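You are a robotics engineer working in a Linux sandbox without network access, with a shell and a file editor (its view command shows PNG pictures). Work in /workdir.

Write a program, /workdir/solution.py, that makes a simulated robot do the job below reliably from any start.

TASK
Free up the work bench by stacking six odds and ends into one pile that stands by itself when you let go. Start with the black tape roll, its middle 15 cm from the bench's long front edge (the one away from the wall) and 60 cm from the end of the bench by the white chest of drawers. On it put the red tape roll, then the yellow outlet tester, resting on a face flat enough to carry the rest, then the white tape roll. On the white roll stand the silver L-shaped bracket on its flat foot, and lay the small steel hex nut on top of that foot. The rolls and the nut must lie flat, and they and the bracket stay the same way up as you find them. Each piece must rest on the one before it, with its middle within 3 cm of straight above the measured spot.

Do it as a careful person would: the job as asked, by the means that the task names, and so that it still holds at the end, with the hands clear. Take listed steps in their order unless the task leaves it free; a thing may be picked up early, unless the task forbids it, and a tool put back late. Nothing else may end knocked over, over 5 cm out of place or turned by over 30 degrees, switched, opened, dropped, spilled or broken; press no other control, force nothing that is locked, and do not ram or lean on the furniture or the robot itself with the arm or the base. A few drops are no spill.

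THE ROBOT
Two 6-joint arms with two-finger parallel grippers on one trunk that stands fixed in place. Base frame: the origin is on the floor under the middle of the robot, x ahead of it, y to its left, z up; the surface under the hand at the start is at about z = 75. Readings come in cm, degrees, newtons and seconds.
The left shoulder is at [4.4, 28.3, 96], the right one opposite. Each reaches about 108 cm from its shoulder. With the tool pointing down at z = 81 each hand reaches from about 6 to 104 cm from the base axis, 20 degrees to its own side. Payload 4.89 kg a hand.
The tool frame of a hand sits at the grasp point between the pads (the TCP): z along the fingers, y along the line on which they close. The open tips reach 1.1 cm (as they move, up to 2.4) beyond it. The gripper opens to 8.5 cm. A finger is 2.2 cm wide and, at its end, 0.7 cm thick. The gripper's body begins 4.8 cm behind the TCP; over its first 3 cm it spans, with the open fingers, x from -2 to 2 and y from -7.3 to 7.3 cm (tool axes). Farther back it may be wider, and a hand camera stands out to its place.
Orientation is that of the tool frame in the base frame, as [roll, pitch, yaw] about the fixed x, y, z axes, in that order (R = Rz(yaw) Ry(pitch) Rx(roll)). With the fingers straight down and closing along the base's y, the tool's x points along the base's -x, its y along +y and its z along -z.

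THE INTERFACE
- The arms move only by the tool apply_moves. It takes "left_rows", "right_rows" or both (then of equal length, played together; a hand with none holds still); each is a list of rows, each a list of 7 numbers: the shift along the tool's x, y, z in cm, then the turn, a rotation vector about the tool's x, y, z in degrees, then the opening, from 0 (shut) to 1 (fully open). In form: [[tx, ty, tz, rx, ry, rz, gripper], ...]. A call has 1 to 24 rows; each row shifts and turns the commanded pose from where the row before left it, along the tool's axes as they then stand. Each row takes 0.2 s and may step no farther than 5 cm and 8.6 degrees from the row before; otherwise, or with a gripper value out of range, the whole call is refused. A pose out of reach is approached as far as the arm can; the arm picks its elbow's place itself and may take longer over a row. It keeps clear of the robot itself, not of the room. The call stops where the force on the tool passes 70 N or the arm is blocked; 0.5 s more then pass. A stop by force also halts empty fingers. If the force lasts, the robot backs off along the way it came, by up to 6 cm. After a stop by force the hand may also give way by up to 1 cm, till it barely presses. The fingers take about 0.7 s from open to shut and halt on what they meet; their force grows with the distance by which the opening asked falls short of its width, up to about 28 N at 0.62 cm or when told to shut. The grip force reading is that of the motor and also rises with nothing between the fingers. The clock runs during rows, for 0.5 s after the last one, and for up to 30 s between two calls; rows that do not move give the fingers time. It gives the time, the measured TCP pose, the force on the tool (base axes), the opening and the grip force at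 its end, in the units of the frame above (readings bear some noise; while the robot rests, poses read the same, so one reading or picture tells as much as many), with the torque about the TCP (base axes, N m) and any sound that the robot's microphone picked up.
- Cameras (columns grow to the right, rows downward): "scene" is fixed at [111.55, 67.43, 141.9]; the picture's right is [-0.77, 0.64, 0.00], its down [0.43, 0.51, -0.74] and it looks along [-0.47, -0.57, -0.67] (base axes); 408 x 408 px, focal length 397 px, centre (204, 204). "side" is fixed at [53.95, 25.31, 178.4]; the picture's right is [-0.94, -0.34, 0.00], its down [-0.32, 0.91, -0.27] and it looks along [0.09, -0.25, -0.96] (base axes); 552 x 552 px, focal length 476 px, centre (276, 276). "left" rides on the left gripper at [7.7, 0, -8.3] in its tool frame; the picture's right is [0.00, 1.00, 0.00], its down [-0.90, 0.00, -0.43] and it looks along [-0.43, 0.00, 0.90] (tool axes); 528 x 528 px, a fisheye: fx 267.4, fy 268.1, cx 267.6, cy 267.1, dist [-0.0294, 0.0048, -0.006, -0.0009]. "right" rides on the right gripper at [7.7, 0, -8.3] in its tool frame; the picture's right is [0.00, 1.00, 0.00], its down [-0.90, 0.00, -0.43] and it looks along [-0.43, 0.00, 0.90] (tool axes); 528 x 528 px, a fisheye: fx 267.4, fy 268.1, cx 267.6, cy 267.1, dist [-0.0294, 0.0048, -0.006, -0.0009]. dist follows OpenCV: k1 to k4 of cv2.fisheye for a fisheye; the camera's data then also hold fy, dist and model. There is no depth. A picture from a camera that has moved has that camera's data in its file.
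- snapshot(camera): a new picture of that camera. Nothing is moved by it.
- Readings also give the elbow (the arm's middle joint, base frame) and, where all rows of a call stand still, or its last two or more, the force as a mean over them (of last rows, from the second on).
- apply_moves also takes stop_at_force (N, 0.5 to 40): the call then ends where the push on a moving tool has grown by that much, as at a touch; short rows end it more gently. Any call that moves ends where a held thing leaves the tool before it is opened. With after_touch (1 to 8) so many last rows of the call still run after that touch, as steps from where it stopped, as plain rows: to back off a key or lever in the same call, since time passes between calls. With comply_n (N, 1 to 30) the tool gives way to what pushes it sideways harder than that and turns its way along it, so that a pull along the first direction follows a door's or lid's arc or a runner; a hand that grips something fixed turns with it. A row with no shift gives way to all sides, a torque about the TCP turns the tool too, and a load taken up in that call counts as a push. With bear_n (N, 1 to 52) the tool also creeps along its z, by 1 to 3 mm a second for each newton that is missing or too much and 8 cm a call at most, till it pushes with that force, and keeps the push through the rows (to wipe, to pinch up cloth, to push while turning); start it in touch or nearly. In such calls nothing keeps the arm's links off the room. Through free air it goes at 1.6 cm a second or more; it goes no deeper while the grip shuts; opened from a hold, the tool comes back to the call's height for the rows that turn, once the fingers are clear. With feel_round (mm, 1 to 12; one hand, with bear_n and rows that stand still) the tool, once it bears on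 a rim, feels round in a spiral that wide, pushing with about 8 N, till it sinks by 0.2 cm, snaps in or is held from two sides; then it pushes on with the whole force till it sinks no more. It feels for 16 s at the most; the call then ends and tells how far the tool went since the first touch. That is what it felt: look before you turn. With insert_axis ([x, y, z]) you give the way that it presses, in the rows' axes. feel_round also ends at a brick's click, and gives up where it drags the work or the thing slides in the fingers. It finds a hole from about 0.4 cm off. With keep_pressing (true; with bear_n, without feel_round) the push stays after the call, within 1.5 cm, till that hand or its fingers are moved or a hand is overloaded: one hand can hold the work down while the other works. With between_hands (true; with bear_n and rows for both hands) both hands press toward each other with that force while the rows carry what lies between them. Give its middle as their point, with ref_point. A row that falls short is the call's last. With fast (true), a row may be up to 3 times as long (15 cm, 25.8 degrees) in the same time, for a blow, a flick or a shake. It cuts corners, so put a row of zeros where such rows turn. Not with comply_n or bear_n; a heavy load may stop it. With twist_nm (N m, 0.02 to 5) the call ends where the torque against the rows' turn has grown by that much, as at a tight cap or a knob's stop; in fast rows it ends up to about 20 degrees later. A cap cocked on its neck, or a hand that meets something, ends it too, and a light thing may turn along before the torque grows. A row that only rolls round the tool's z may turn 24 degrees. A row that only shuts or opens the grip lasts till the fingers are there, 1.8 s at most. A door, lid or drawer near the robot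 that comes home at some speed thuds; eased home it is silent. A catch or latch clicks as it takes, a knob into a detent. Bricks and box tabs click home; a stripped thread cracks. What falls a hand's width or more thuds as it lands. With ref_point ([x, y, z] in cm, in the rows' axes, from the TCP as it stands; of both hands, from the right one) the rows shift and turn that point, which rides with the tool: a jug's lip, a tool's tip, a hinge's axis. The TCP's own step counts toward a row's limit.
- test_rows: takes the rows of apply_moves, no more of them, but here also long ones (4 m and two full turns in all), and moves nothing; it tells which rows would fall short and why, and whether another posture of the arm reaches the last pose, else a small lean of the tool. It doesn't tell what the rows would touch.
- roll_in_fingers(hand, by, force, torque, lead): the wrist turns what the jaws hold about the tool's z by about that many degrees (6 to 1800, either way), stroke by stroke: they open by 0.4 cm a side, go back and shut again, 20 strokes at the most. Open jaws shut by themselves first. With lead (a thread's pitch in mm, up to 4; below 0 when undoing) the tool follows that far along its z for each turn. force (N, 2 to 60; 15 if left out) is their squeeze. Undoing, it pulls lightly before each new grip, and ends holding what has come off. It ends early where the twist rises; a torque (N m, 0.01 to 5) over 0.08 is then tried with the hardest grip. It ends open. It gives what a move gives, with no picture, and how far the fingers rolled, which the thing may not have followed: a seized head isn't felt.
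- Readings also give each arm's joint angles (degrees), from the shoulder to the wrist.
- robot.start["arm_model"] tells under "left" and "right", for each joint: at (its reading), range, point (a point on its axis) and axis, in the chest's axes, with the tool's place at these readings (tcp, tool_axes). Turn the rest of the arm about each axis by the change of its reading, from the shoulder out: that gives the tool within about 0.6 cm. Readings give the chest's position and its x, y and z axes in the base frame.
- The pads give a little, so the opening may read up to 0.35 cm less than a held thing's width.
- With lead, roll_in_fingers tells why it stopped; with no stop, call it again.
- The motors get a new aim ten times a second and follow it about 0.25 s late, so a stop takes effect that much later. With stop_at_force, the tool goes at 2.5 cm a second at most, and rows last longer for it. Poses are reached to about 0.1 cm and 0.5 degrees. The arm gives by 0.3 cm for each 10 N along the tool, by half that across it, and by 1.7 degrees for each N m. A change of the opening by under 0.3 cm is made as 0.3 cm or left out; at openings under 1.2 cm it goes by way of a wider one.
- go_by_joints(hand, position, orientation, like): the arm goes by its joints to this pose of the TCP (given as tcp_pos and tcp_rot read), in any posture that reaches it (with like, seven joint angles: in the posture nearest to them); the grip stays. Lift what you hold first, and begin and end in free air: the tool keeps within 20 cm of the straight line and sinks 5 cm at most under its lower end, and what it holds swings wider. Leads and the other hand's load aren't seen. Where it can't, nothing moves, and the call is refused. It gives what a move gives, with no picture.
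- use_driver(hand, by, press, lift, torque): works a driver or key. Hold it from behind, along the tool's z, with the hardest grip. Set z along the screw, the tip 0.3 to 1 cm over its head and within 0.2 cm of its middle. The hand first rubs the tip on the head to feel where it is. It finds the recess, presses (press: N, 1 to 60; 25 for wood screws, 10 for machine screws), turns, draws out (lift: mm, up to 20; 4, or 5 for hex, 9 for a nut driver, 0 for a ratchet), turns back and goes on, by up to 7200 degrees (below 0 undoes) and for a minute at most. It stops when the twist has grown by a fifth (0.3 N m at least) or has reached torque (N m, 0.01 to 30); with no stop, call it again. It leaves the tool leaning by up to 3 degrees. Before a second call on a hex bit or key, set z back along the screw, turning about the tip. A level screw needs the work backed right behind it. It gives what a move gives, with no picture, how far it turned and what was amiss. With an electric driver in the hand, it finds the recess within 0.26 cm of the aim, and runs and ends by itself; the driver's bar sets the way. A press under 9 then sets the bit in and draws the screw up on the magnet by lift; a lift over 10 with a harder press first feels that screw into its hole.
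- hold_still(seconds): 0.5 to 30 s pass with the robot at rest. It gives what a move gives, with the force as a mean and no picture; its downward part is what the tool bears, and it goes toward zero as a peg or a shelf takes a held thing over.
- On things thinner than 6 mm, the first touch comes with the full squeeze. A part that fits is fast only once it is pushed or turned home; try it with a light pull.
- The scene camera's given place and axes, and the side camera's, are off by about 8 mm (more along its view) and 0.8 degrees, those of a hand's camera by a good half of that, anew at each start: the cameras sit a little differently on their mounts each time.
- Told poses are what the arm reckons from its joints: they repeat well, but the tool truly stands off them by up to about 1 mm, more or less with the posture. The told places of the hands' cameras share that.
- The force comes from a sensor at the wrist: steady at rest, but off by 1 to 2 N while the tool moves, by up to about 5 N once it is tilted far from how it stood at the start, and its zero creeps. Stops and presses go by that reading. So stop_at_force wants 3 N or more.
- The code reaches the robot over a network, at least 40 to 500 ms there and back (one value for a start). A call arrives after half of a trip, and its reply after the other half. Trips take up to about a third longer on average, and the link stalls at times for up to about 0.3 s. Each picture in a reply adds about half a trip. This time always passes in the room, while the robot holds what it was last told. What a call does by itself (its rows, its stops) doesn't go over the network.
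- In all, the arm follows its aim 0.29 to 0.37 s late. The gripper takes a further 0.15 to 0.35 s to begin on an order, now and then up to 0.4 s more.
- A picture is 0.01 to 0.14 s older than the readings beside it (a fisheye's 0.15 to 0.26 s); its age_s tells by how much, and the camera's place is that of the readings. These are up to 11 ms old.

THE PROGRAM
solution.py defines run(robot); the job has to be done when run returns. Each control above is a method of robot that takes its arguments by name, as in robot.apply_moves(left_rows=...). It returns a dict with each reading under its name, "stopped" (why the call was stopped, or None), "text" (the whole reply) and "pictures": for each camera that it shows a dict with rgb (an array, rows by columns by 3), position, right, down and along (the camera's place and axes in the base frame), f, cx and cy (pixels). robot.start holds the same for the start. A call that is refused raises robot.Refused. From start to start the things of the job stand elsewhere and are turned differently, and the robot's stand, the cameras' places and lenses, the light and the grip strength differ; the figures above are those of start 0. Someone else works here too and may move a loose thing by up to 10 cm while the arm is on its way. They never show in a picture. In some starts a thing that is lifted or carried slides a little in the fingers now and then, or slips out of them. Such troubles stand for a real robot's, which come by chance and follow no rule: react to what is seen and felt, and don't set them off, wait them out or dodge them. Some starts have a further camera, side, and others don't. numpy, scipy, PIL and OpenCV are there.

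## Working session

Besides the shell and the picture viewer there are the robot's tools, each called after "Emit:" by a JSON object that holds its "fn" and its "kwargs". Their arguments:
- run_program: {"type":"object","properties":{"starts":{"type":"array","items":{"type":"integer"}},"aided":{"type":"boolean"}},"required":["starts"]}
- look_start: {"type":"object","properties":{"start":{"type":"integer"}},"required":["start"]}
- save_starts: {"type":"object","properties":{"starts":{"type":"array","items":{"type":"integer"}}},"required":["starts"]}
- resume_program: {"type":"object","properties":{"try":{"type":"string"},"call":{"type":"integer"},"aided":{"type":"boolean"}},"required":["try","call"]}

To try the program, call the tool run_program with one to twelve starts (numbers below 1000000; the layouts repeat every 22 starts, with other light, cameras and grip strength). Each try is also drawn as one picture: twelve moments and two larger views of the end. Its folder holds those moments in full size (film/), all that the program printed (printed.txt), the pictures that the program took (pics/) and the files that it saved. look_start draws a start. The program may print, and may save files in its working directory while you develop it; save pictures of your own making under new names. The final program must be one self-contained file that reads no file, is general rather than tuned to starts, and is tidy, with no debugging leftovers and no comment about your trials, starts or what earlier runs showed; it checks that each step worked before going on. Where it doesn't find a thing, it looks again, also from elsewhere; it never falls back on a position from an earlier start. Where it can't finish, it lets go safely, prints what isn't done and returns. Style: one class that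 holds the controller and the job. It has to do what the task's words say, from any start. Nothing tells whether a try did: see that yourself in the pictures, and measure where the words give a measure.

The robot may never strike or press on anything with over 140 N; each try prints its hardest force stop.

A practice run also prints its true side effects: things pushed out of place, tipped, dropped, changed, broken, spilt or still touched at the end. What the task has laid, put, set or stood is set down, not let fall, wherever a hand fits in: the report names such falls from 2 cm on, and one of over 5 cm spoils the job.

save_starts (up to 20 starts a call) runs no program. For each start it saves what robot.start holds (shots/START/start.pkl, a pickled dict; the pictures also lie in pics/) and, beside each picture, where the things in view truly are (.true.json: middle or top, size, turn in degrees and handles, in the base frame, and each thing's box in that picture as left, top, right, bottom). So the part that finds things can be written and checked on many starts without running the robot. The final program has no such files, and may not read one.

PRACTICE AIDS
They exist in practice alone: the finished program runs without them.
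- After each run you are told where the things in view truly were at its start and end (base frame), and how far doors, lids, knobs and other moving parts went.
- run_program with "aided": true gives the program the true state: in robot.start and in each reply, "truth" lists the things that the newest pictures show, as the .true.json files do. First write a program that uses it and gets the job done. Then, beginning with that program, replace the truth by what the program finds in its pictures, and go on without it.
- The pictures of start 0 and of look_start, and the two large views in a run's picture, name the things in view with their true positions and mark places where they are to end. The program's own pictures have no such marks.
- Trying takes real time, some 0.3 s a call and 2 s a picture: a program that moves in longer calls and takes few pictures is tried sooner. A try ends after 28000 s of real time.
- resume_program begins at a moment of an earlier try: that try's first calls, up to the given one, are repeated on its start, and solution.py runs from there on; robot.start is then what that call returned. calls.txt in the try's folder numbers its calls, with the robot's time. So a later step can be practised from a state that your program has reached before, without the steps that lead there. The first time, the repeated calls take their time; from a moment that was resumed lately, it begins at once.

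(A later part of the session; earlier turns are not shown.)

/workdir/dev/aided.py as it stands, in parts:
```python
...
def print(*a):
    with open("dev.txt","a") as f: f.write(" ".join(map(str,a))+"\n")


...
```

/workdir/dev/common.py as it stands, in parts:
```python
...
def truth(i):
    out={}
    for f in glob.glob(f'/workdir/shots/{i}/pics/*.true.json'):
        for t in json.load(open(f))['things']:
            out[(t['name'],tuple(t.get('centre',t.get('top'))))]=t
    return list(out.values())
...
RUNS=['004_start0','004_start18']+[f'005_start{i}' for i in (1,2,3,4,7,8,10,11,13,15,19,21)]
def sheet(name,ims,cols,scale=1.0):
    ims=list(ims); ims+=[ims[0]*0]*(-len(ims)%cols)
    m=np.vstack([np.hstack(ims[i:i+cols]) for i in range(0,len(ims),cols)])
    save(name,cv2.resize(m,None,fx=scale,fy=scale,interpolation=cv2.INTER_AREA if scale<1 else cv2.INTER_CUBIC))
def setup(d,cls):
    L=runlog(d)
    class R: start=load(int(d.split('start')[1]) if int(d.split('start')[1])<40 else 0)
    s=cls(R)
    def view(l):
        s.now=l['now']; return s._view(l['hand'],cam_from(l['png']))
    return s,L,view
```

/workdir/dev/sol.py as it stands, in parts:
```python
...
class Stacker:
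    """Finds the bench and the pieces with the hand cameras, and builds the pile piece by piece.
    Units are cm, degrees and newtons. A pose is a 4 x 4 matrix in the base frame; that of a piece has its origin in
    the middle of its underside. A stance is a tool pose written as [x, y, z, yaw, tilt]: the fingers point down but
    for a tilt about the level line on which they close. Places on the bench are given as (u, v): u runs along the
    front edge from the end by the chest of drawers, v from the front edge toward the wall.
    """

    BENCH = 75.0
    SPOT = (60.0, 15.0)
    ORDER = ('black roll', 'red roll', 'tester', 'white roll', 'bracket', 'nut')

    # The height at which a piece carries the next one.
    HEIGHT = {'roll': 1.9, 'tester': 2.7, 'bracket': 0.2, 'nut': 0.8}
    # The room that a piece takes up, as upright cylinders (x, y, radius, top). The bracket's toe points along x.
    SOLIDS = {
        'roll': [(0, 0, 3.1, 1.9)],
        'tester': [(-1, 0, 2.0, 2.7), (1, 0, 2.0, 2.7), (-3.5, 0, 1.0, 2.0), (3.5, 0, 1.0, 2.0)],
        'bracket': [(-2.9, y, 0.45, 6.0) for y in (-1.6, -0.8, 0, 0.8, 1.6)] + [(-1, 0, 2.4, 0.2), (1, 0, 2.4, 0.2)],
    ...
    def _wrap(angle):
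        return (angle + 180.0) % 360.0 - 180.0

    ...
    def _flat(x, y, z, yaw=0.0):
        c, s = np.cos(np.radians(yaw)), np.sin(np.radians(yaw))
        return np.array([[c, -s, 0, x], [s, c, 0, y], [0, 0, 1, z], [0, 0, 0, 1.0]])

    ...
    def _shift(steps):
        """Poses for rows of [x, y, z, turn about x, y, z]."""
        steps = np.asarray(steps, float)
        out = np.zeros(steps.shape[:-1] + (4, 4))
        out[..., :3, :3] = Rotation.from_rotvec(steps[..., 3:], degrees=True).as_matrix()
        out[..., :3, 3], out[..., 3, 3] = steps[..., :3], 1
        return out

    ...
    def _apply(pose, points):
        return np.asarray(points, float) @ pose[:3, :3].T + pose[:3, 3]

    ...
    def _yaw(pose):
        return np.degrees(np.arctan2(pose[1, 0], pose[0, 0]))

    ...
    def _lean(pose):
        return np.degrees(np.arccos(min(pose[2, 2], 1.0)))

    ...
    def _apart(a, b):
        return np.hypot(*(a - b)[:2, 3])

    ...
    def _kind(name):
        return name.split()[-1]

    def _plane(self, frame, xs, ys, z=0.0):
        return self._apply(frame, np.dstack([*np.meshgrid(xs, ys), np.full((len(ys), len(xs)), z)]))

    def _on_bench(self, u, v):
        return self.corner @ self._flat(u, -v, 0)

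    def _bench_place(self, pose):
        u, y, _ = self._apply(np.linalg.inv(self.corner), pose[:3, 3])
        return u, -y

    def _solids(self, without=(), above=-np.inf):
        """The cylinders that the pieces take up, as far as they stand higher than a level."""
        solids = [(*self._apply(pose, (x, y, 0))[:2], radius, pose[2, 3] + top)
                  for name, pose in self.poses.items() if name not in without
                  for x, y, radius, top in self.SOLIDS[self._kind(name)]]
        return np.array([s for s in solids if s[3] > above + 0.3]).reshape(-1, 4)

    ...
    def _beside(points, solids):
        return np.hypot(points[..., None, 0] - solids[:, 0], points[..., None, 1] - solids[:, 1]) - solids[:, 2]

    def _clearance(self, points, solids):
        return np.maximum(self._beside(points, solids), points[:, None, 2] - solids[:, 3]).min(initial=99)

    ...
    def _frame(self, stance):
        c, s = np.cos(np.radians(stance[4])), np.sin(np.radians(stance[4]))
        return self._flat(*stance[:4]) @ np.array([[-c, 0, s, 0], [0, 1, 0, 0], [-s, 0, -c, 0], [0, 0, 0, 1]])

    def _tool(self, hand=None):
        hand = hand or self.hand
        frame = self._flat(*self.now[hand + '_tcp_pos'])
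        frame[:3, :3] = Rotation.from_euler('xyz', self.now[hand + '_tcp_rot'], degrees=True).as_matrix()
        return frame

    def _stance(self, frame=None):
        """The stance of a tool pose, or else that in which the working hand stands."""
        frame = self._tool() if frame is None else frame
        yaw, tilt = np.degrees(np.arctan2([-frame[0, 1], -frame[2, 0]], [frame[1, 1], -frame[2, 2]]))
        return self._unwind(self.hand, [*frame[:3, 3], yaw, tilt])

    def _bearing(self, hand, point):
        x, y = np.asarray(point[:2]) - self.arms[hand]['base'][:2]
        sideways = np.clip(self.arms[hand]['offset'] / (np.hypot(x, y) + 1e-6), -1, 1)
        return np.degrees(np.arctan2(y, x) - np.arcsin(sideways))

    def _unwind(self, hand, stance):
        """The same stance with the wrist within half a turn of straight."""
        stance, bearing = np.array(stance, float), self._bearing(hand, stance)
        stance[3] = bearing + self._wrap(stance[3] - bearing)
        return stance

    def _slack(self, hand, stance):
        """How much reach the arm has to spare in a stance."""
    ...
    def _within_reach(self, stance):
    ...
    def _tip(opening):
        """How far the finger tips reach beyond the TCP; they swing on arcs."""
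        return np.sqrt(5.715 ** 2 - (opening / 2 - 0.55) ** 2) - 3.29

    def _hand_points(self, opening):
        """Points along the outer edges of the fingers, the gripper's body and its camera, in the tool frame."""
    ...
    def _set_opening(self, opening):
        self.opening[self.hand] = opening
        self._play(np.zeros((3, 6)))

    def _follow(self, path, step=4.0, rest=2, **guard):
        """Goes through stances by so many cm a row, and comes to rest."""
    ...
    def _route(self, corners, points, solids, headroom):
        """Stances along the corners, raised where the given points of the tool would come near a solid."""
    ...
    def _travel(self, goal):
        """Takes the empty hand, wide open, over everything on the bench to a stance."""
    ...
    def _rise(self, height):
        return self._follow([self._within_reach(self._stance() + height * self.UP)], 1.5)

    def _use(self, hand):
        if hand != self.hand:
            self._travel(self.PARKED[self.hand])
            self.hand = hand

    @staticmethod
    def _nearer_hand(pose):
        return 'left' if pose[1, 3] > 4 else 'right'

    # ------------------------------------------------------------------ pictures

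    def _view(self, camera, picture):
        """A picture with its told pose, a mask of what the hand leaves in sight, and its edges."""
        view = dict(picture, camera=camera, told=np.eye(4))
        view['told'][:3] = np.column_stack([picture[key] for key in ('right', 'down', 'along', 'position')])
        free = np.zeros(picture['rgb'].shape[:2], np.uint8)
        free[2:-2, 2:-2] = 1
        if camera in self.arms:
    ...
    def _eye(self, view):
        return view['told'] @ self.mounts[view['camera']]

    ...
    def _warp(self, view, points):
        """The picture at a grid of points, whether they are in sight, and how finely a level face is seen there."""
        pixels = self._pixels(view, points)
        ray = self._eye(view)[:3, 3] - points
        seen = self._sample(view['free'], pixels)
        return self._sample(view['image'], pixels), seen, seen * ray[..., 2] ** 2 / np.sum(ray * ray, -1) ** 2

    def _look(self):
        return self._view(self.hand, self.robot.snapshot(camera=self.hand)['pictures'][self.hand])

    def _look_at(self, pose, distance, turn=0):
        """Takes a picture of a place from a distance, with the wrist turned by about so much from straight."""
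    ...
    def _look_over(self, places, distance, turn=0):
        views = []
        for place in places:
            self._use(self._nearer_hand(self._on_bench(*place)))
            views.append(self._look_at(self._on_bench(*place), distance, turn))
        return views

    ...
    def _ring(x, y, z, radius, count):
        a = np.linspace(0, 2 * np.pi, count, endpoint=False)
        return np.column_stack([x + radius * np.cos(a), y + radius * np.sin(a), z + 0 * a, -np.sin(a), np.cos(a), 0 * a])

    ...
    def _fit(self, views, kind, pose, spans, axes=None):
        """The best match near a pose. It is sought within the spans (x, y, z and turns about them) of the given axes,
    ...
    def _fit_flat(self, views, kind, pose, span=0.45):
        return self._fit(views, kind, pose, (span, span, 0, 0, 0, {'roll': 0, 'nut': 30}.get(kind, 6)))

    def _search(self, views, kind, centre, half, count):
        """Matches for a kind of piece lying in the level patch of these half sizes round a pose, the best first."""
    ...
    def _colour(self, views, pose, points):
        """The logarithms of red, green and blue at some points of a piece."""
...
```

```bash
cd /workdir/dev && cat >> sol.py <<'EOF'

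    # ------------------------------------------------------------------ the bench and the cameras' mounts

    def _strip(self, view, frame, us, vs):
        """How much each place looks like the bright strip between the floor and the mat, and whether it is in sight.
        The rows vs are 0.4 cm apart."""
        image, seen, _ = self._warp(view, self._plane(frame, us, -vs))
        grey = image.mean(axis=2)
        seen = seen * np.roll(seen, -3, 0) * np.roll(seen, 12, 0)
        seen[:12] = seen[-3:] = 0
        return np.clip(grey - np.maximum(np.roll(grey, -3, 0), np.roll(grey, 12, 0)), 0, 0.4) * seen, seen

    def _find_front_edge(self, views):
        """A frame on the bench's front edge, its x along the edge to the left, or None."""
        us, vs = np.arange(-100, 100, 2.0), np.arange(5, 90, 0.4)
        frames = [self._flat(0, 0, self.BENCH, yaw) for yaw in range(180)]
        votes = sum(ndimage.maximum_filter([self._strip(view, frame, us, vs)[0].sum(1) for frame in frames], (3, 7))
                    for view in views)
        votes = ndimage.uniform_filter(votes, (3, 7))
        yaw, row = np.unravel_index(votes.argmax(), votes.shape)
        return frames[yaw] @ self._flat(0, 0.6 - vs[row], 0) if votes.max() > 10 else None

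    def _find_end(self, views, edge):
        """The edge's frame moved to the place farthest to the right at which the strip is seen."""
        us, gain = np.arange(-100, 100, 0.5), 0
        for view in views:
            likeness, seen = self._strip(view, edge, us, np.arange(-6.4, 4.2, 0.4))
            gain = gain + likeness.max(axis=0) - 0.15 * seen.mean(axis=0) / seen.mean(axis=0).max(initial=1e-6)
        return edge @ self._flat(us[::-1][np.cumsum(gain[::-1]).argmax()], 0, 0)

    def _find_bench(self):
        """Finds the bench's corner roughly, and returns the right hand's views of it."""
        views = [self._view(camera, picture) for camera, picture in self.robot.start['pictures'].items()
                 if camera in self.mounts]
        edge = self._find_front_edge(views)
        self._use('right')
        for turn in (-60, 60):
            if edge is None:
                views.append(self._look_at(self._flat(50, -10, self.BENCH), 42, turn))
                edge = self._find_front_edge(views)
        if edge is None:
            raise RuntimeError("the bench's front edge was not found")
        self.corner, views = self._find_end(views, edge), []
        for _ in range(5):
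            views.append(self._look_at(self._on_bench(8, 12), 32))
            last, self.corner = self.corner, self._find_end(views, edge)
            if self._apart(last, self.corner) < 8:
                return views
        raise RuntimeError("the bench's end was not found")

    def _measure_bench(self, views):
        for _ in range(3):
            score, corner = self._fit(views, 'bench', self.corner, (2.4, 1.5, 0, 0, 0, 1.5))
            moved, self.corner = self._apart(corner, self.corner), corner
            if moved < 0.5:
                return score > 0.25
        return False

    def _sight_rolls(self, view):
        """The rolls that one view shows well, each as a pose whose distance is taken from the roll's size."""
        eye, poses = self._eye(view), []
        height = eye[2, 3] - self.BENCH
        for _, pose in self._search([view], 'roll', self._flat(*eye[:2, 3], self.BENCH), (height, height), 3):
            axes = pose.copy()
            axes[:3, :3] = Rotation.align_vectors(eye[:3, 3] - pose[:3, 3], (0, 0, 1))[0].as_matrix()
            score, pose = self._fit([view], 'roll', pose, (0.15, 0.15, 2.1, 0, 0, 0), axes)
            if score > 0.5:
                poses.append(pose)
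        return poses

    def _look_round(self, roll):
        """Views of a roll from straight above it, between which the hand turns about its own axis."""
        views = []
        for turn in (-100, 0, 100):
            self._travel([*roll[:2, 3], self.SAFE_HEIGHT, self._bearing(self.hand, roll[:3, 3]) + turn, 0])
            views.append(self._look())
        return views

    def _calibrate(self, views):
        """Finds how each hand's camera sits on its mount, so that all views agree on where the rolls lie."""
        landmarks, sightings = [], []
        for view in views:
            for pose in self._sight_rolls(view):
                top = self._apply(pose, (0, 0, self.HEIGHT['roll']))
                if all(np.hypot(*(top[:2] - mark)) > 4 for mark in landmarks):
                    landmarks.append(top[:2])
                mark = np.argmin(np.hypot(*(landmarks - top[:2]).T))
                sightings.append((view, mark, self._apply(np.linalg.inv(self._eye(view)), top)))

        def misses(x):
            self.mounts.update(zip(self.arms, self._shift(x[:12].reshape(2, 6))))
            rows = []
            for view, mark, seen in sightings:
                top = (*x[12:].reshape(-1, 2)[mark], self.BENCH + self.HEIGHT['roll'])
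                miss = self._apply(np.linalg.inv(self._eye(view)), top) - seen
                rows.append((miss - 0.8 * seen * (miss @ seen) / (seen @ seen)) / (0.04 + 0.002 * np.linalg.norm(seen)))
            return np.array(rows).reshape(-1, 3)

        guess = np.concatenate([np.zeros(12), *landmarks])
        for loss in ('soft_l1', 'cauchy'):
            guess = least_squares(lambda x: np.append(misses(x), x[:12] / 0.8), guess, loss=loss).x
        agreeing = Counter(view['camera'] for (view, _, _), miss in zip(sightings, misses(guess))
                           if np.linalg.norm(miss) < 2.5)
        return all(agreeing[hand] >= 4 for hand in self.arms)

    # ------------------------------------------------------------------ finding the pieces

    def _roll_name(self, views, pose):
        """Tells a roll by the colour of its tape against that of its cardboard core."""
        red, green, blue = (self._colour(views, pose, self._ring(0, 0, 1.9, 2.55, 24))
                            - self._colour(views, pose, self._ring(0, 0, 1.9, 1.88, 24)))
        return 'red roll' if red - green > 0.3 else 'white roll' if blue > -0.17 else 'black roll'

    def _looks_like(self, name, views, pose):
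        if name == 'tester':
            ends = np.array([(x, y, 2.7) for x in (-2.2, 2.2) for y in (-1, -0.5, 0, 0.5, 1)])
            red, green, blue = self._colour(views, pose, ends)
            return min(red, green) - blue > 0.25
        return self._kind(name) != 'roll' or self._roll_name(views, pose) == name

    def _confirm(self, name, views, pose=None):
        """Whether the views show a piece about where it is thought to be. If so, its pose is brought up to date."""
        score, pose = self._fit_flat(views, self._kind(name), self.poses[name] if pose is None else pose, 0.75)
        seen = score > self.MATCH[self._kind(name)] and self._looks_like(name, views, pose)
        if seen:
            self.poses[name] = pose
        return seen

    def _pick_out(self, name, views, centre, half):
        """Finds a piece in a patch of the bench. The nut is small, so its matches are checked from close by."""
        kind = self._kind(name)
        for _, pose in self._search(views, kind, centre, half, 10 if kind == 'nut' else 5):
            if self._beside(pose[:2, 3], self._solids([name])).min(initial=9) < 0.5:
                continue
            if kind == 'nut':
                self._use(self._nearer_hand(pose))
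                if self._confirm(name, [self._look_at(pose, 19, turn) for turn in (-35, 35)], pose):
                    return True
            elif self._looks_like(name, views, pose):
                self.poses[name] = pose
                return True
        return False

    def _sweep(self, names, views=()):
        """Finds pieces anywhere on the front half of the bench: in views at hand, then in new and closer ones."""
        area = self._on_bench(58, 19), (58, 22)
        rounds = [([(u, 16) for u in range(12, 110, 22)], 30, 0),
                  ([(u, v) for u in range(104, 5, -16) for v in (8, 28)], 24, 50),
                  ([(u, v) for u in range(12, 110, 16) for v in (8, 28)], 22, -50)]
        for look in [None] * bool(views) + rounds:
            views = self._look_over(*look) if look else views
            names = [name for name in names if not self._pick_out(name, views, *area)]
            if not names:
                return
        raise RuntimeError('not found: ' + ', '.join(names))

    def _seek(self, name):
        """Finds a piece that isn't where it was thought to be: near there first, then anywhere."""
        u, v = self._bench_place(self.poses.pop(name))
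        views = [self._look_at(self._on_bench(u, np.clip(v, 5, 28)), 27, turn) for turn in (-40, 40)]
        if not self._pick_out(name, views, self._on_bench(u, v), (17, 17)):
            self._sweep([name])

    def _find_clutter(self, views):
        """Places at which most views show edges that belong neither to the bench nor to a piece."""
        points = self._plane(self.corner, np.arange(0, 116, 0.2), -np.arange(3, 46, 0.2), 1.0)
        edgy, weight = 0, 2e-4
        for view in views:
            image, _, fineness = self._warp(view, points)
            contrast = cv2.morphologyEx(cv2.GaussianBlur(image, (0, 0), 0.8), cv2.MORPH_GRADIENT, np.ones((5, 5)))
            edgy, weight = edgy + fineness * (contrast.max(axis=2) > 0.3), weight + fineness
        share = edgy / weight
        taken = cv2.morphologyEx(np.uint8(share - np.median(share, axis=1)[:, None] > 0.55), cv2.MORPH_CLOSE,
                                 np.ones((9, 9)))
        places = points[::4, ::4][taken[::4, ::4] > 0]
        places = places[self._beside(places, self._solids()).min(axis=1) > 1.2]
        self.clutter = np.array([(x, y, 0.3, self.BENCH + 4.5) for x, y, _ in places]).reshape(-1, 4)

    def _survey(self):
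        """Measures the bench, calibrates the hand cameras and finds all pieces."""
        corner_views = self._find_bench()
        for turn in (0, 40, -40):
            views = corner_views + self._look_over([(30, 18), (50, 15)], 32, turn)
            rolls = [pose for view in views for pose in self._sight_rolls(view)]
            if not rolls:
                continue
            roll = min(rolls, key=lambda pose: abs(pose[1, 3]))
            for hand in ('right', 'left'):
                self._use(hand)
                views += self._look_round(roll)
            views.append(self._look_at(roll, 32, turn))
            views += [self._look_at(self._on_bench(u, 15), 30, turn) for u in (62, 80, 98)]
            if self._calibrate(views) and self._measure_bench(views):
                self._sweep(self.ORDER, views)
                self._find_clutter(views)
                return
        raise RuntimeError('the bench and the rolls were not seen well enough to measure by')

    # ------------------------------------------------------------------ planning

    def _grasp_stance(self, hand, pose, grip, yaw, tilt):
        angle = np.radians(tilt)
        depth = (grip['point'][2] - grip['tips'] - 1.1 * abs(np.sin(angle))) / np.cos(angle)
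        stance = self._unwind(hand, [*self._apply(pose, grip['point']), self._yaw(pose) + yaw, tilt])
        stance[:3] += (depth - self._tip(grip['width'])) * self._frame(stance)[:3, 2]
        return stance

    def _stance_cost(self, hand, stance, points, solids):
        """Grows as a stance comes near the end of the arm's reach or near other things, and as the wrist winds."""
        slack = min(self._slack(hand, stance), self._slack(hand, stance + 4 * self.UP))
        placed = self._apply(self._frame(stance), points)
        if slack < 0.4 or placed[points[:, 2] < -4, 2].min() < self.BENCH + 1.5:
            return np.inf
        clear = self._clearance(placed, solids[self._beside(stance, solids) < 16])
        return (max(0, 2 - slack) + 2 * max(0, 1.5 - clear) ** 2 + 20 * max(0, 0.4 - clear)
                + ((stance[3] - self._bearing(hand, stance)) / 120) ** 2)

    def _plan(self, name, goals):
        """The hand, grip and goal that suit both the taking and the setting down best. Goals are (pose, cost)."""
        pose, least, plan = self.poses[name], np.inf, None
        here = np.vstack([self._solids([name], pose[2, 3]), self.clutter])
        there = self._solids([name], goals[0][0][2, 3])
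        for hand, grip in itertools.product(self.arms, self.GRIPS[self._kind(name)]):
            points, known = self._hand_points(grip['opening']), {}
            for tilt, yaw in itertools.product(sorted(range(-grip['lean'], grip['lean'] + 1, 5), key=abs), grip['yaws']):
                cost = grip['cost'] + abs(tilt) / 10 + (hand != self._nearer_hand(pose))
                if cost >= least:
                    continue
                pick = self._grasp_stance(hand, pose, grip, yaw, tilt)
                cost += self._stance_cost(hand, pick, points, here)
                for goal, goal_cost in goals:
                    if cost + goal_cost >= least:
                        continue
                    place = self._grasp_stance(hand, goal, grip, yaw, tilt)
                    key = tuple(place.round(1))
                    if key not in known:
                        known[key] = self._stance_cost(hand, place, points, there)
                    total = cost + goal_cost + known[key] + ((place[3] - pick[3]) / 120) ** 2
                    if total < least:
                        least, plan = total, dict(name=name, hand=hand, grip=grip, yaw=yaw, tilt=tilt, goal=goal)
        if plan is None:
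            raise RuntimeError(f'the {name} is out of reach')
        return plan

    def _seat(self, level):
        """The pose on which the piece of a level is centred: the measured spot, or the top of the piece below."""
        if level == 0:
            return self._on_bench(*self.SPOT)
        below = self.ORDER[level - 1]
        return self.poses[below] @ self._flat(0, 0, self.HEIGHT[self._kind(below)])

    def _pile_goals(self, name):
        """The poses that a piece may have on the pile, each with a cost."""
        seat = self._seat(self.ORDER.index(name))
        x, y, z = seat[:3, 3]
        inward = self._bearing('left', seat[:3, 3]) + 180
        if name == 'tester':
            # It is taken across its length, and the bracket will lie along it: toward the robot suits both.
            return [(self._flat(x, y, z, yaw), (self._wrap(2 * (yaw - inward - 15)) / 80) ** 2)
                    for yaw in range(0, 360, 10)]
        if name == 'bracket':
            # Its weight lies toward the upright, and the nut is pressed on toward the toe: both over the tester.
            yaws = [(self._yaw(self.poses['tester']) + flip + turn, turn) for flip in (0, 180) for turn in range(-30, 31, 10)]
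            return [(self._flat(x, y, z, yaw) @ self._flat(1.1, 0, 0), (turn / 20) ** 2 + (abs(self._wrap(yaw - inward)) > 90))
                    for yaw, turn in yaws]
        turns = range(0, 360, 10 if name == 'nut' else 15)
        return [(self._flat(x, y, z, self._yaw(seat if name == 'nut' else self.poses[name]) + turn), 0) for turn in turns]

    def _free_places(self, name, room):
        """Points on the open bench that lie so far from everything but the named piece."""
        places = self._plane(self.corner, np.arange(12, 104, 2.5), -np.arange(6, 25, 2.5)).reshape(-1, 3)
        solids = np.vstack([self._solids([name]), self.clutter])
        return places[self._beside(places, solids).min(axis=1, initial=99) > room]

    def _aside_goals(self, name):
        """Poses on the open bench near a piece and well away from the pile."""
        pose, places = self.poses[name], self._free_places(name, 6)
        places = places[np.linalg.norm(places - self._seat(0)[:3, 3], axis=1) > 13]
        nearest = sorted(places, key=lambda place: np.linalg.norm(place - pose[:3, 3]))[:8]
        return [(self._flat(*place, self._yaw(pose) + turn), np.linalg.norm(place - pose[:3, 3]) / 10)
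                for place in nearest for turn in (0, -45, 45)]

    def _leg_costs(self, starts, ends, solids):
        """The lengths of straight legs, with a surcharge for passing close to things."""
        points = np.linspace(*np.broadcast_arrays(starts, ends), 14)[1:]
        crowding = np.maximum(0, 5.5 - self._beside(points, solids).min(axis=(0, -1), initial=99))
        return np.linalg.norm((ends - starts)[..., :2], axis=-1) + 6 * crowding

    def _way_to_pile(self, goal):
        """A point to pass and a pose beside the pile, by which the held piece stays low over the open bench."""
        name, start = self.held['name'], self.poses[self.held['name']][:3, 3]
        solids, points = self._solids([name]), self._hand_points(self.held['grip']['opening'])
        ends = self._free_places(name, 5)
        ends = ends[np.linalg.norm((ends - goal[:3, 3])[:, :2], axis=1) < 18]
        if not len(ends):
            return None
        vias = np.vstack([start, self._free_places(name, 5)[::3]])
        ways = self._leg_costs(start, vias, solids)[:, None] + self._leg_costs(vias[:, None], ends, solids)
        stops = [self._flat(*end, self._yaw(goal)) for end in ends]
        costs = ways.min(axis=0) + 2 * self._leg_costs(ends, goal[:3, 3], self._solids([name], goal[2, 3]))
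        costs += [4 * self._stance_cost(self.hand, self._holding_stance(stop), points, solids) for stop in stops]
        best = costs.argmin()
        return (vias[ways[:, best].argmin()], stops[best]) if np.isfinite(costs[best]) else None

    # ------------------------------------------------------------------ handling a piece

    def _holding_stance(self, pose):
        """The stance in which the held piece has the given pose."""
        return self._stance(pose @ np.linalg.inv(self.held['in_hand']))

    def _take(self, plan):
        """Goes to a piece, looking on the way, and grips it. If that fails, the piece is found anew."""
        name, grip = plan['name'], plan['grip']
        self._use(plan['hand'])

        def stance():
            return self._grasp_stance(self.hand, self.poses[name], grip, plan['yaw'], plan['tilt'])

        self._travel(stance() + 9 * self.UP)
        seen = self._confirm(name, [self._look()])
        if seen:
            self.opening[self.hand] = grip['opening']
            seen = self._follow([self._within_reach(stance() + 4 * self.UP)]) and self._confirm(name, [self._look()])
        if seen and self._follow([stance() + 2.5 * self.UP, stance()], 0.4, stop_at_force=4):
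            self._set_opening(grip['width'] - 1.2 if grip['width'] > 2.5 else 0.0)
            self.held = dict(plan, in_hand=np.linalg.inv(self._tool()) @ self.poses[name])
            if self._still_held():
                self._see_held((1.2, 0.15, 0, 0, 0, 0))
                return True
        elif seen:
            self._note_obstacle(name)
        self._back_off(grip)
        self._find_again(name)
        return False

    def _note_obstacle(self, name):
        """After a touch on the way down to a piece that lies as thought, keeps the fingers from those places."""
        if self._confirm(name, [self._look()]):
            y = self.opening[self.hand] / 2 + 0.4
            tips = self._apply(self._tool(), [(0, -y, self._tip(2 * y)), (0, y, self._tip(2 * y))])
            self.clutter = np.vstack([self.clutter, [(x, y, 0.6, z + 0.5) for x, y, z in tips]])

    def _back_off(self, grip):
        self.held = None
        self._set_opening(grip['opening'])
        self._rise(7)

    def _still_held(self):
        width = self.held['grip']['width']
        return max(0.1, width - 0.6) < self.now[self.hand + '_width'] < width + 0.45

    def _see_held(self, spans=(0.9, 0.1, 2.4, 0, 12, 0)):
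        """Looks how the piece sits in the fingers, and returns by how much it has slid (cm) or swung (10 degrees)."""
        name, tool = self.held['name'], self._tool()
        self.poses[name] = expected = tool @ self.held['in_hand']
        score, pose = self._fit([self._look()], self._kind(name), expected, spans, self._flat(*self._stance()[:4]))
        if name == 'nut' or score < self.MATCH[self._kind(name)]:
            return 0.0
        change = np.linalg.inv(expected) @ pose
        self.poses[name], self.held['in_hand'] = pose, np.linalg.inv(tool) @ pose
        return max(np.linalg.norm(change[:3, 3]), self._lean(change) / 10)

    def _carry(self, goal, via=None):
        """Brings the held piece to just above a pose, and tells whether it is still in the fingers."""
        name, in_hand = self.held['name'], self.held['in_hand']
        kind, start, end = self._kind(name), self._stance(), self._holding_stance(goal)
        headroom = self.HEADROOM[kind]
        corners = np.array([start, end])
        corners[:, 2] += headroom - np.array([self.poses[name][2, 3], goal[2, 3]]) + self.BENCH
        corners[0, 2] = max(corners[0, 2], start[2])
        if via is not None:
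            before, after = (np.hypot(*(via - pose[:3, 3])[:2]) for pose in (self.poses[name], goal))
            middle = corners[0] + (corners[1] - corners[0]) * before / (before + after + 1e-6)
            middle[:2] += (via - (self._frame(middle) @ in_hand)[:3, 3])[:2]
            corners = np.insert(corners, 1, middle, axis=0)
        load = np.vstack([self._ring(x, y, 0, radius, 12)[:, :3] for x, y, radius, _ in self.SOLIDS[kind]])
        points = np.vstack([self._hand_points(self.held['grip']['width']), self._apply(in_hand, load)])
        path = self._route(corners, points, np.vstack([self._solids([name]), self.clutter]), headroom - 0.05)
        arrived = self._follow(np.vstack([path, end + headroom * self.UP]), 2.0)
        self.poses[name] = self._tool() @ in_hand
        if self._still_held() and not arrived:
            raise RuntimeError(f'the arm was stopped while it carried the {name}')
        return self._still_held()

    def _touch_down(self, stance):
        """Lowers the hand to a little below a stance, and tells whether it met something."""
        return not (self._follow([stance + 0.7 * self.UP], 0.25, rest=0, stop_at_force=3.5)
                    and self._follow([stance - 0.7 * self.UP], 0.12, rest=0, stop_at_force=3.5))

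    def _set_down(self, goal):
        """Lowers the held piece onto its goal, and lets go once it is felt and seen to rest there."""
        name, grip = self.held['name'], self.held['grip']
        for _ in range(3):
            stance = self._holding_stance(goal)
            above = stance + self.HEADROOM[self._kind(name)] * self.UP
            if np.abs((above - self._stance()) / (1, 1, 4, 10, 10)).max() > 0.2:
                self._follow([above], 1.0, rest=0)
            touched = self._still_held() and self._touch_down(stance)
            if not self._still_held():
                return False
            self._see_held()
            miss = np.abs(self.poses[name] - goal)[:3, 3]
            if touched and miss.max() < 0.55:
                self.poses[name] = self._flat(*self.poses[name][:2, 3], goal[2, 3], self._yaw(self.poses[name]))
                self._back_off(grip)
                return True
            self._rise(1.5)
        return False

    def _put_aside(self):
        """Sets the held piece down on the open bench."""
        name, grip = self.held['name'], self.held['grip']
        points, solids = self._hand_points(grip['opening']), self._solids([name])
        goal, _ = min(self._aside_goals(name), key=lambda option: option[1] + self._stance_cost(
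            self.hand, self._holding_stance(option[0]), points, solids))
        if self._carry(goal):
            self._touch_down(self._holding_stance(goal) - self.UP)
        self.poses[name] = goal
        self._back_off(grip)

    def _move(self, name, goals):
        """Takes a piece to the best of its goals, and returns that, or None if it did not get there."""
        plan = self._plan(name, goals)
        goal = plan['goal']
        if not self._take(plan):
            return None
        way = self._way_to_pile(goal) if goal[2, 3] > self.poses[name][2, 3] + 1 else None
        if way and self._carry(way[1], way[0]) and self._see_held() > 0.4 and self.regrips[name] < 2:
            # It has slid in the fingers, and gets a new grip before it goes over the pile.
            self.regrips[name] += 1
            if self._set_down(way[1]):
                return None
        if self._still_held() and self._carry(goal):
            self._see_held()
            if self._set_down(goal):
                return goal
        if self._still_held():
            self._put_aside()
        else:
            self._back_off(plan['grip'])
        self._check_pile()
        self._find_again(name)
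        return None

    # ------------------------------------------------------------------ the job

    def _look_at_pile(self, turns):
        top = self._seat(len(self.pile)) if len(self.pile) < len(self.ORDER) else self.poses[self.pile[-1]]
        return [self._look_at(top, 19, turn) for turn in turns]

    def _see_on_pile(self, name, views, level):
        """The pose, with its lean, in which the views show a piece on a level of the pile, or None."""
        kind, seat = self._kind(name), self._seat(level)
        expected = self._flat(*self.poses[name][:2, 3], seat[2, 3], self._yaw(self.poses[name]))
        score, pose = self._fit_flat(views, kind, expected, 1.2)
        if kind != 'nut':
            score, pose = self._fit(views, kind, pose, (0.15, 0.15, 0.3, 4, 4, 0.1 * (kind != 'roll')))
        return pose if score > self.MATCH[kind] else None

    def _check_pile(self):
        """Looks at the pile, and strikes off it, from the top down, the pieces that aren't seen to rest there."""
        missing = []
        while self.pile:
            name, level = self.pile[-1], len(self.pile) - 1
            views = self._look_at_pile((-45, 45))
            pose = self._see_on_pile(name, views, level)
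            if pose is None:
                pose = self._see_on_pile(name, views + self._look_at_pile((0, 110)), level)
            if pose is not None:
                height = self._seat(level)[2, 3]
                self.poses[name] = self._flat(*pose[:2, 3], height, self._yaw(pose))
                if abs(pose[2, 3] - height) > 0.6 or self._lean(pose) > 7:
                    self.pile.pop()
                break
            missing.append(self.pile.pop())
        for name in missing:
            self._find_again(name)

    def _find_again(self, name):
        self._seek(name)

    def _add_piece(self):
        """Makes one move toward the next level of the pile, and checks how it came out."""
        name, spot = self.ORDER[len(self.pile)], self._seat(0)[:3, 3]
        for other in self.ORDER[len(self.pile) + 1:]:
            if self._beside(spot, self._solids(set(self.ORDER) - {other})).min() < 4:
                self._move(other, self._aside_goals(other))
                return
        goal = self._move(name, self._pile_goals(name))
        if goal is not None:
            self.placings[name] += 1
            self.pile.append(name)
            self._check_pile()
            if name in self.pile and self._apart(self.poses[name], goal) > 0.3 + 0.3 * self.placings[name]:
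                self.pile.pop()

    def _clear_hands(self):
        if self.held and self._still_held():
            self._put_aside()
        self._travel(self.PARKED[self.hand])

    def run(self):
        trouble = 'too many attempts failed'
        try:
            self._survey()
            for _ in range(30):
                if len(self.pile) < len(self.ORDER):
                    self._add_piece()
        except (RuntimeError, self.robot.Refused) as error:
            trouble = error
        self._clear_hands()
        if len(self.pile) < len(self.ORDER):
            print(f'Not stacked: {", ".join(self.ORDER[len(self.pile):])} ({trouble}).')
        else:
            print('All six pieces are stacked.')


def run(robot):
    Stacker(robot).run()
EOF
cat > t_bench.py <<'EOF'
from common import *
import sol,time
A=np.array([1,1])/2**.5;B=np.array([1,-1])/2**.5
for i in range(40):
    class R: start=load(i)
    s=sol.Stacker(R); t=time.time()
    b=[t for t in truth(i) if t['name']=='bench top'][0]; c=np.array(b['top'][:2])-86*A-35*B
    vs=[s._view(k,p) for k,p in R.start['pictures'].items() if k!='side']
    e=s._find_front_edge(vs); k=s._find_end(vs,e)
    d=k[:2,3]-c
    print(f"{i}: {s._yaw(k):.0f} u{d@A:.1f} v{d@B:.1f}",end=' | ')
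print(time.time()-t)
EOF
python3 t_bench.py
```

```text
0: 46 u1.2 v0.7 | 1: 45 u-3.0 v0.2 | 2: 45 u-1.0 v-0.8 | 3: 46 u-12.9 v1.5 | 4: 45 u-0.6 v0.0 | 5: 45 u-46.5 v0.0 | 6: 46 u1.6 v1.2 | 7: 45 u-0.0 v0.4 | 8: 45 u-0.0 v0.2 | 9: 45 u-7.5 v-0.6 | 10: 45 u-2.5 v-0.2 | 11: 45 u2.0 v0.0 | 12: 45 u-3.0 v0.0 | 13: 46 u-95.8 v2.9 | 14: 45 u1.0 v-1.2 | 15: 45 u-1.1 v0.0 | 16: 45 u-0.5 v0.4 | 17: 45 u-7.0 v0.0 | 18: 45 u-98.0 v1.1 | 19: 45 u1.5 v0.2 | 20: 45 u-46.5 v0.4 | 21: 45 u2.9 v0.8 | 22: 45 u0.0 v-0.8 | 23: 45 u-0.5 v0.6 | 24: 45 u1.5 v0.0 | 25: 46 u-48.3 v2.5 | 26: 45 u2.9 v0.0 | 27: 45 u-2.0 v-0.4 | 28: 45 u-2.5 v0.0 | 29: 45 u-67.0 v0.0 | 30: 45 u-5.0 v-0.2 | 31: 45 u0.5 v-0.6 | 32: 45 u-1.0 v0.6 | 33: 45 u-52.0 v-0.8 | 34: 45 u0.5 v0.0 | 35: 45 u-87.0 v0.8 | 36: 45 u1.0 v0.4 | 37: 45 u1.9 v0.0 | 38: 45 u1.0 v1.2 | 39: 45 u-0.0 v0.0 | 0.8851108551025391
```

```bash
cd /workdir/dev && python3 - <<'EOF'
import re
s=open('sol.py').read()
old=s[s.index("    def _strip(self"):s.index("    def _find_front_edge")]
new='''    def _strip(self, view, frame, us, vs):
        """How much each place looks like the bright strip between the floor and the mat, and how finely it is seen.
        The rows vs are 0.4 cm apart."""
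        image, _, fineness = self._warp(view, self._plane(frame, us, -vs))
        grey, mat, floor = (image.mean(axis=2)[rows] for rows in np.s_[12:-3, 15:, :-15])
        fineness = np.minimum(fineness[15:], fineness[:-15])
        likeness = np.clip(grey - np.maximum(mat, floor), 0, 0.4) * (fineness > 0)
        return likeness, fineness

'''
s=s.replace(old,new)
s=s.replace("frames[yaw] @ self._flat(0, 0.6 - vs[row], 0)","frames[yaw] @ self._flat(0, 0.6 - vs[row + 12], 0)")
old=s[s.index("    def _find_end(self"):s.index("    def _find_bench")]
new='''    def _find_end(self, views, edge):
        """The edge's frame moved to the place farthest to the right at which the strip is seen."""
        us, gain = np.arange(-100, 100, 0.5), -1e-6
        for view in views:
            likeness, fineness = self._strip(view, edge, us, np.arange(-6.4, 4.2, 0.4))
            gain = gain + (likeness.max(axis=0) - 0.15) * fineness.min(axis=0)
        return edge @ self._flat(us[::-1][np.cumsum(gain[::-1]).argmax()], 0, 0)

'''
s=s.replace(old,new)
open('sol.py','w').write(s)
EOF
cat > t_bench.py <<'EOF'
from common import *
import sol,time
A=np.array([1,1])/2**.5;B=np.array([1,-1])/2**.5
for i in range(40):
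    class R: start=load(i)
    s=sol.Stacker(R); t=time.time()
    b=[t for t in truth(i) if t['name']=='bench top'][0]; c=np.array(b['top'][:2])-86*A-35*B
    vs=[s._view(k,p) for k,p in R.start['pictures'].items() if k!='side']
    e=s._find_front_edge(vs); k=s._find_end(vs,e)
    d=k[:2,3]-c
    print(f"{i}: {s._yaw(k):.0f} u{d@A:.1f} v{d@B:.1f}",end=' | ')
print(time.time()-t)
M=pickle.load(open('mounts.pkl','rb')); ims=[]
for d in RUNS:
    s,L,view=setup(d,sol.Stacker); i=int(d.split('start')[1])
    b=[t for t in truth(i) if t['name']=='bench top'][0]; c=np.array(b['top'][:2])-86*A-35*B
    vs=[s._view(k,p) for k,p in s.robot.start['pictures'].items() if k!='side']
    e=s._find_front_edge(vs)
    ls=[l for l in L if l['tag'] in('survey','calib')]; vs=[view(l) for l in ls]
    s.corner=s._find_end(vs[:1],e); d0=s.corner[:2,3]-c
    t=time.time(); ok=s._calibrate(vs); t1=time.time()-t
    err=[]
    for h in ('left','right'):
        P=np.array([[0,3.5,12],[0,0,20]]); err.append(np.abs(s._apply(s.mounts[h],P)-s._apply(M[d][h],P)).max(0).round(2))
    ok2=s._measure_bench(vs); d1=s.corner[:2,3]-c; q=s._fit(vs,'bench',s.corner,(.1,.1,0,0,0,.1))[0]
    print(d,f"end u{d0@A:.1f} v{d0@B:.1f} cal {ok} {err[0]} {err[1]} {t1:.0f}s bench {ok2} {q:.2f} u{d1@A:.2f} v{d1@B:.2f} {s._yaw(s.corner):.2f} {time.time()-t:.0f}s")
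    s.poses=ls[-1]['poses']; s._find_clutter(vs)
    im=np.full((50*5,120*5,3),255,np.uint8)
    for col,S in (((255,0,0),s.clutter),((0,0,255),s._solids())):
      for x,y,r,z in S:
        u,v=s._bench_place(s._flat(x,y,75)); cv2.circle(im,(int(u*5),int(v*5)),int(r*5)+1,col,-1)
    im[:2]=0; ims.append(im)
sheet('a',ims,3,.8)
EOF
python3 t_bench.py
```

```text
0: 46 u1.2 v0.7 | 1: 45 u4.5 v0.2 | 2: 45 u-1.0 v-0.8 | 3: 46 u-11.4 v1.4 | 4: 45 u-0.1 v0.0 | 5: 45 u3.0 v0.0 | 6: 46 u1.6 v1.2 | 7: 45 u-0.0 v0.4 | 8: 45 u-0.0 v0.2 | 9: 45 u-7.5 v-0.6 | 10: 45 u-2.0 v-0.2 | 11: 45 u3.0 v0.0 | 12: 45 u-3.0 v0.0 | 13: 46 u0.6 v1.2 | 14: 45 u1.0 v-1.2 | 15: 45 u-1.1 v0.0 | 16: 45 u0.0 v0.4 | 17: 45 u-2.5 v0.0 | 18: 45 u-4.0 v1.1 | 19: 45 u2.0 v0.2 | 20: 45 u0.5 v0.4 | 21: 45 u2.9 v0.8 | 22: 45 u0.0 v-0.8 | 23: 45 u-0.5 v0.6 | 24: 45 u3.0 v0.0 | 25: 46 u3.7 v1.6 | 26: 45 u2.9 v0.0 | 27: 45 u-1.5 v-0.4 | 28: 45 u-2.5 v0.0 | 29: 45 u1.0 v0.0 | 30: 45 u-5.0 v-0.2 | 31: 45 u2.0 v-0.6 | 32: 45 u-0.5 v0.6 | 33: 45 u-0.5 v-0.8 | 34: 45 u0.5 v0.0 | 35: 45 u-1.5 v0.8 | 36: 45 u1.0 v0.4 | 37: 45 u1.9 v0.0 | 38: 45 u1.0 v1.2 | 39: 45 u-0.0 v0.0 | 1.271080493927002
004_start0 end u-0.8 v0.8 cal True [0.11 0.06 0.04] [0.1  0.05 0.03] 1s bench True 0.83 u0.11 v-0.18 44.99 5s
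004_start18 end u-0.0 v1.1 cal True [0.05 0.02 0.05] [0.07 0.05 0.03] 1s bench True 0.80 u-0.15 v0.02 44.94 5s
005_start1 end u-2.5 v0.2 cal True [0.06 0.04 0.03] [0.07 0.02 0.1 ] 1s bench True 0.81 u0.06 v-0.14 45.00 5s
005_start2 end u-2.0 v-0.8 cal True [0.03 0.07 0.07] [0.16 0.12 0.23] 1s bench True 0.79 u-0.07 v0.05 45.06 5s
005_start3 end u0.6 v1.2 cal True [0.08 0.04 0.07] [0.02 0.05 0.03] 1s bench True 0.83 u0.03 v-0.12 44.99 5s
005_start4 end u-0.1 v0.0 cal True [0.09 0.06 0.08] [0.17 0.05 0.07] 1s bench True 0.80 u0.12 v-0.20 44.96 3s
005_start7 end u-0.5 v0.4 cal True [0.09 0.01 0.04] [0.13 0.07 0.04] 1s bench True 0.81 u0.01 v-0.12 45.06 5s
005_start8 end u-1.5 v0.2 cal True [0.03 0.08 0.01] [0.04 0.13 0.01] 1s bench True 0.84 u-0.15 v-0.10 44.96 5s
005_start10 end u-4.0 v-0.2 cal True [0.06 0.06 0.03] [0.03 0.04 0.05] 1s bench True 0.79 u-3.59 v0.01 45.08 3s
005_start11 end u0.5 v0.0 cal True [0.05 0.01 0.04] [0.12 0.05 0.02] 1s bench True 0.78 u0.01 v-0.10 44.94 3s
005_start13 end u-0.4 v1.3 cal True [0.07 0.05 0.1 ] [0.11 0.05 0.03] 1s bench True 0.82 u-0.14 v-0.07 44.95 5s
005_start15 end u-0.6 v0.0 cal True [0.04 0.01 0.01] [0.08 0.02 0.01] 1s bench True 0.81 u-0.08 v-0.02 45.04 3s
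005_start19 end u-3.0 v0.2 cal True [0.05 0.07 0.08] [0.12 0.01 0.  ] 1s bench True 0.82 u0.03 v-0.19 44.98 8s
005_start21 end u-0.1 v0.8 cal True [0.08 0.06 0.07] [0.13 0.05 0.01] 1s bench True 0.80 u-0.12 v-0.20 44.94 5s
```

View /workdir/view/a.png

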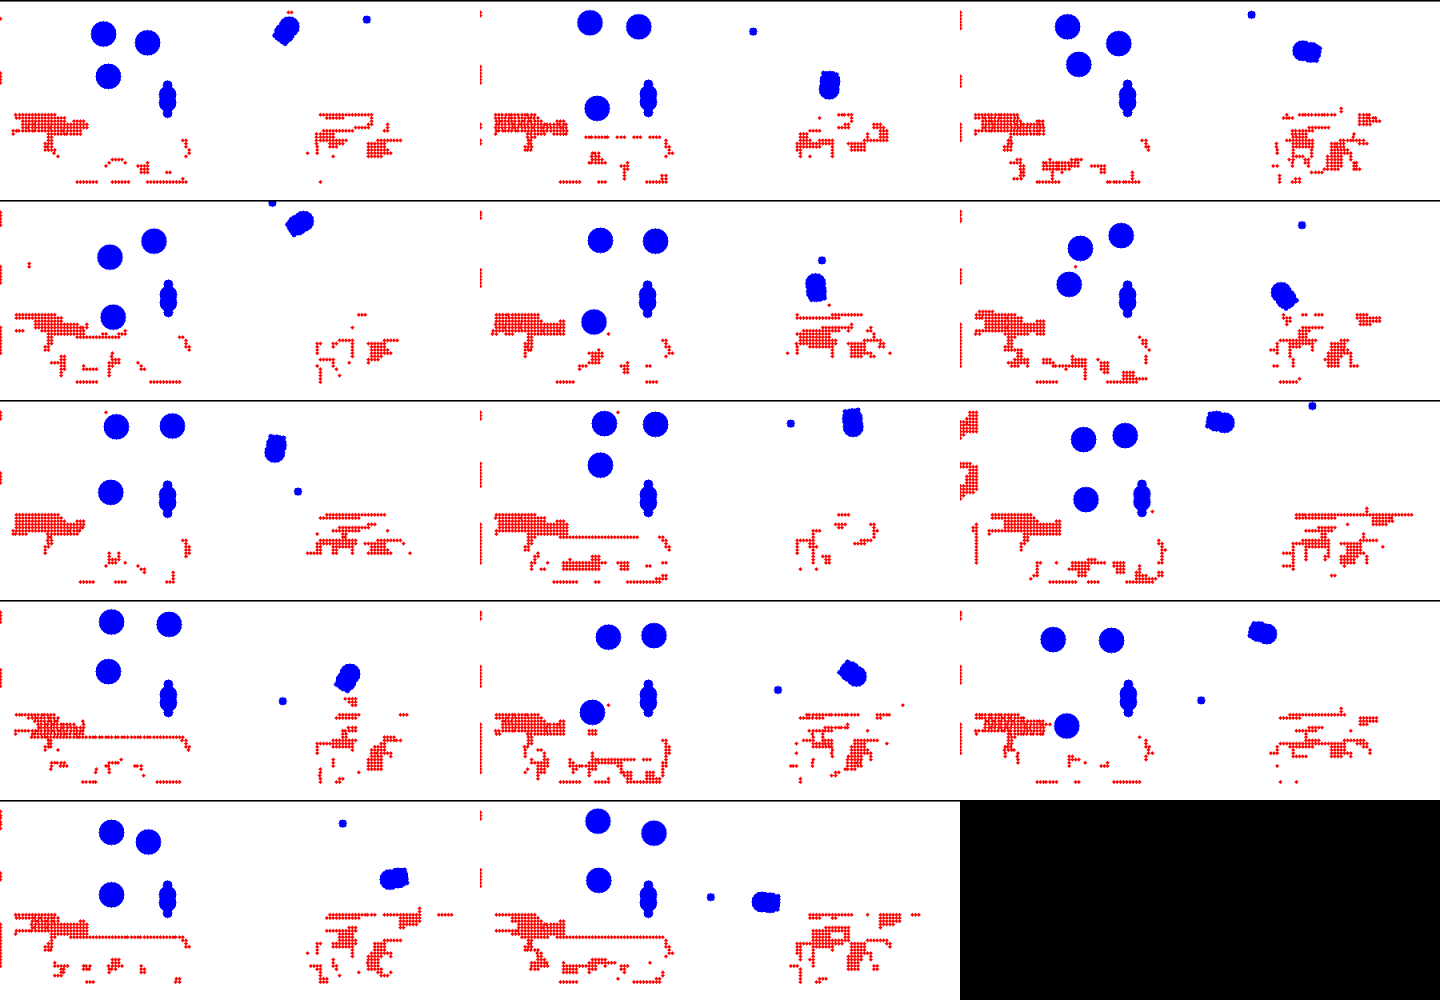

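```bash
cd /workdir/dev && cat > t_cl.py <<'EOF'
from common import *
import sol,time
A=np.array([1,1])/2**.5;B=np.array([1,-1])/2**.5
M=pickle.load(open('mounts.pkl','rb')); ims=[]
for d in ('005_start10','005_start3','004_start0'):
    s,L,view=setup(d,sol.Stacker); i=int(d.split('start')[1]); s.mounts.update(M[d])
    b=[t for t in truth(i) if t['name']=='bench top'][0]; c=np.array(b['top'][:2])-86*A-35*B
    s.corner=s._flat(*c,75,45)
    ls=[l for l in L if l['tag'] in('survey','calib')]; vs=[view(l) for l in ls]
    pts=s._plane(s.corner,np.arange(-14,100,.15),-np.arange(-5,46,.15),0)
    W=[s._warp(v,pts) for v in vs]
    mean=sum(w[0]*w[2][...,None] for w in W)/(sum(w[2] for w in W)[...,None]+1e-9)
    f=lambda m:np.clip((np.exp(m)-20)*1.2,0,255).astype(np.uint8)
    ims+=[f(mean),f(W[0][0])]
sheet('a',ims,2,1)
EOF
python3 t_cl.py
```

```text
(no output)
```

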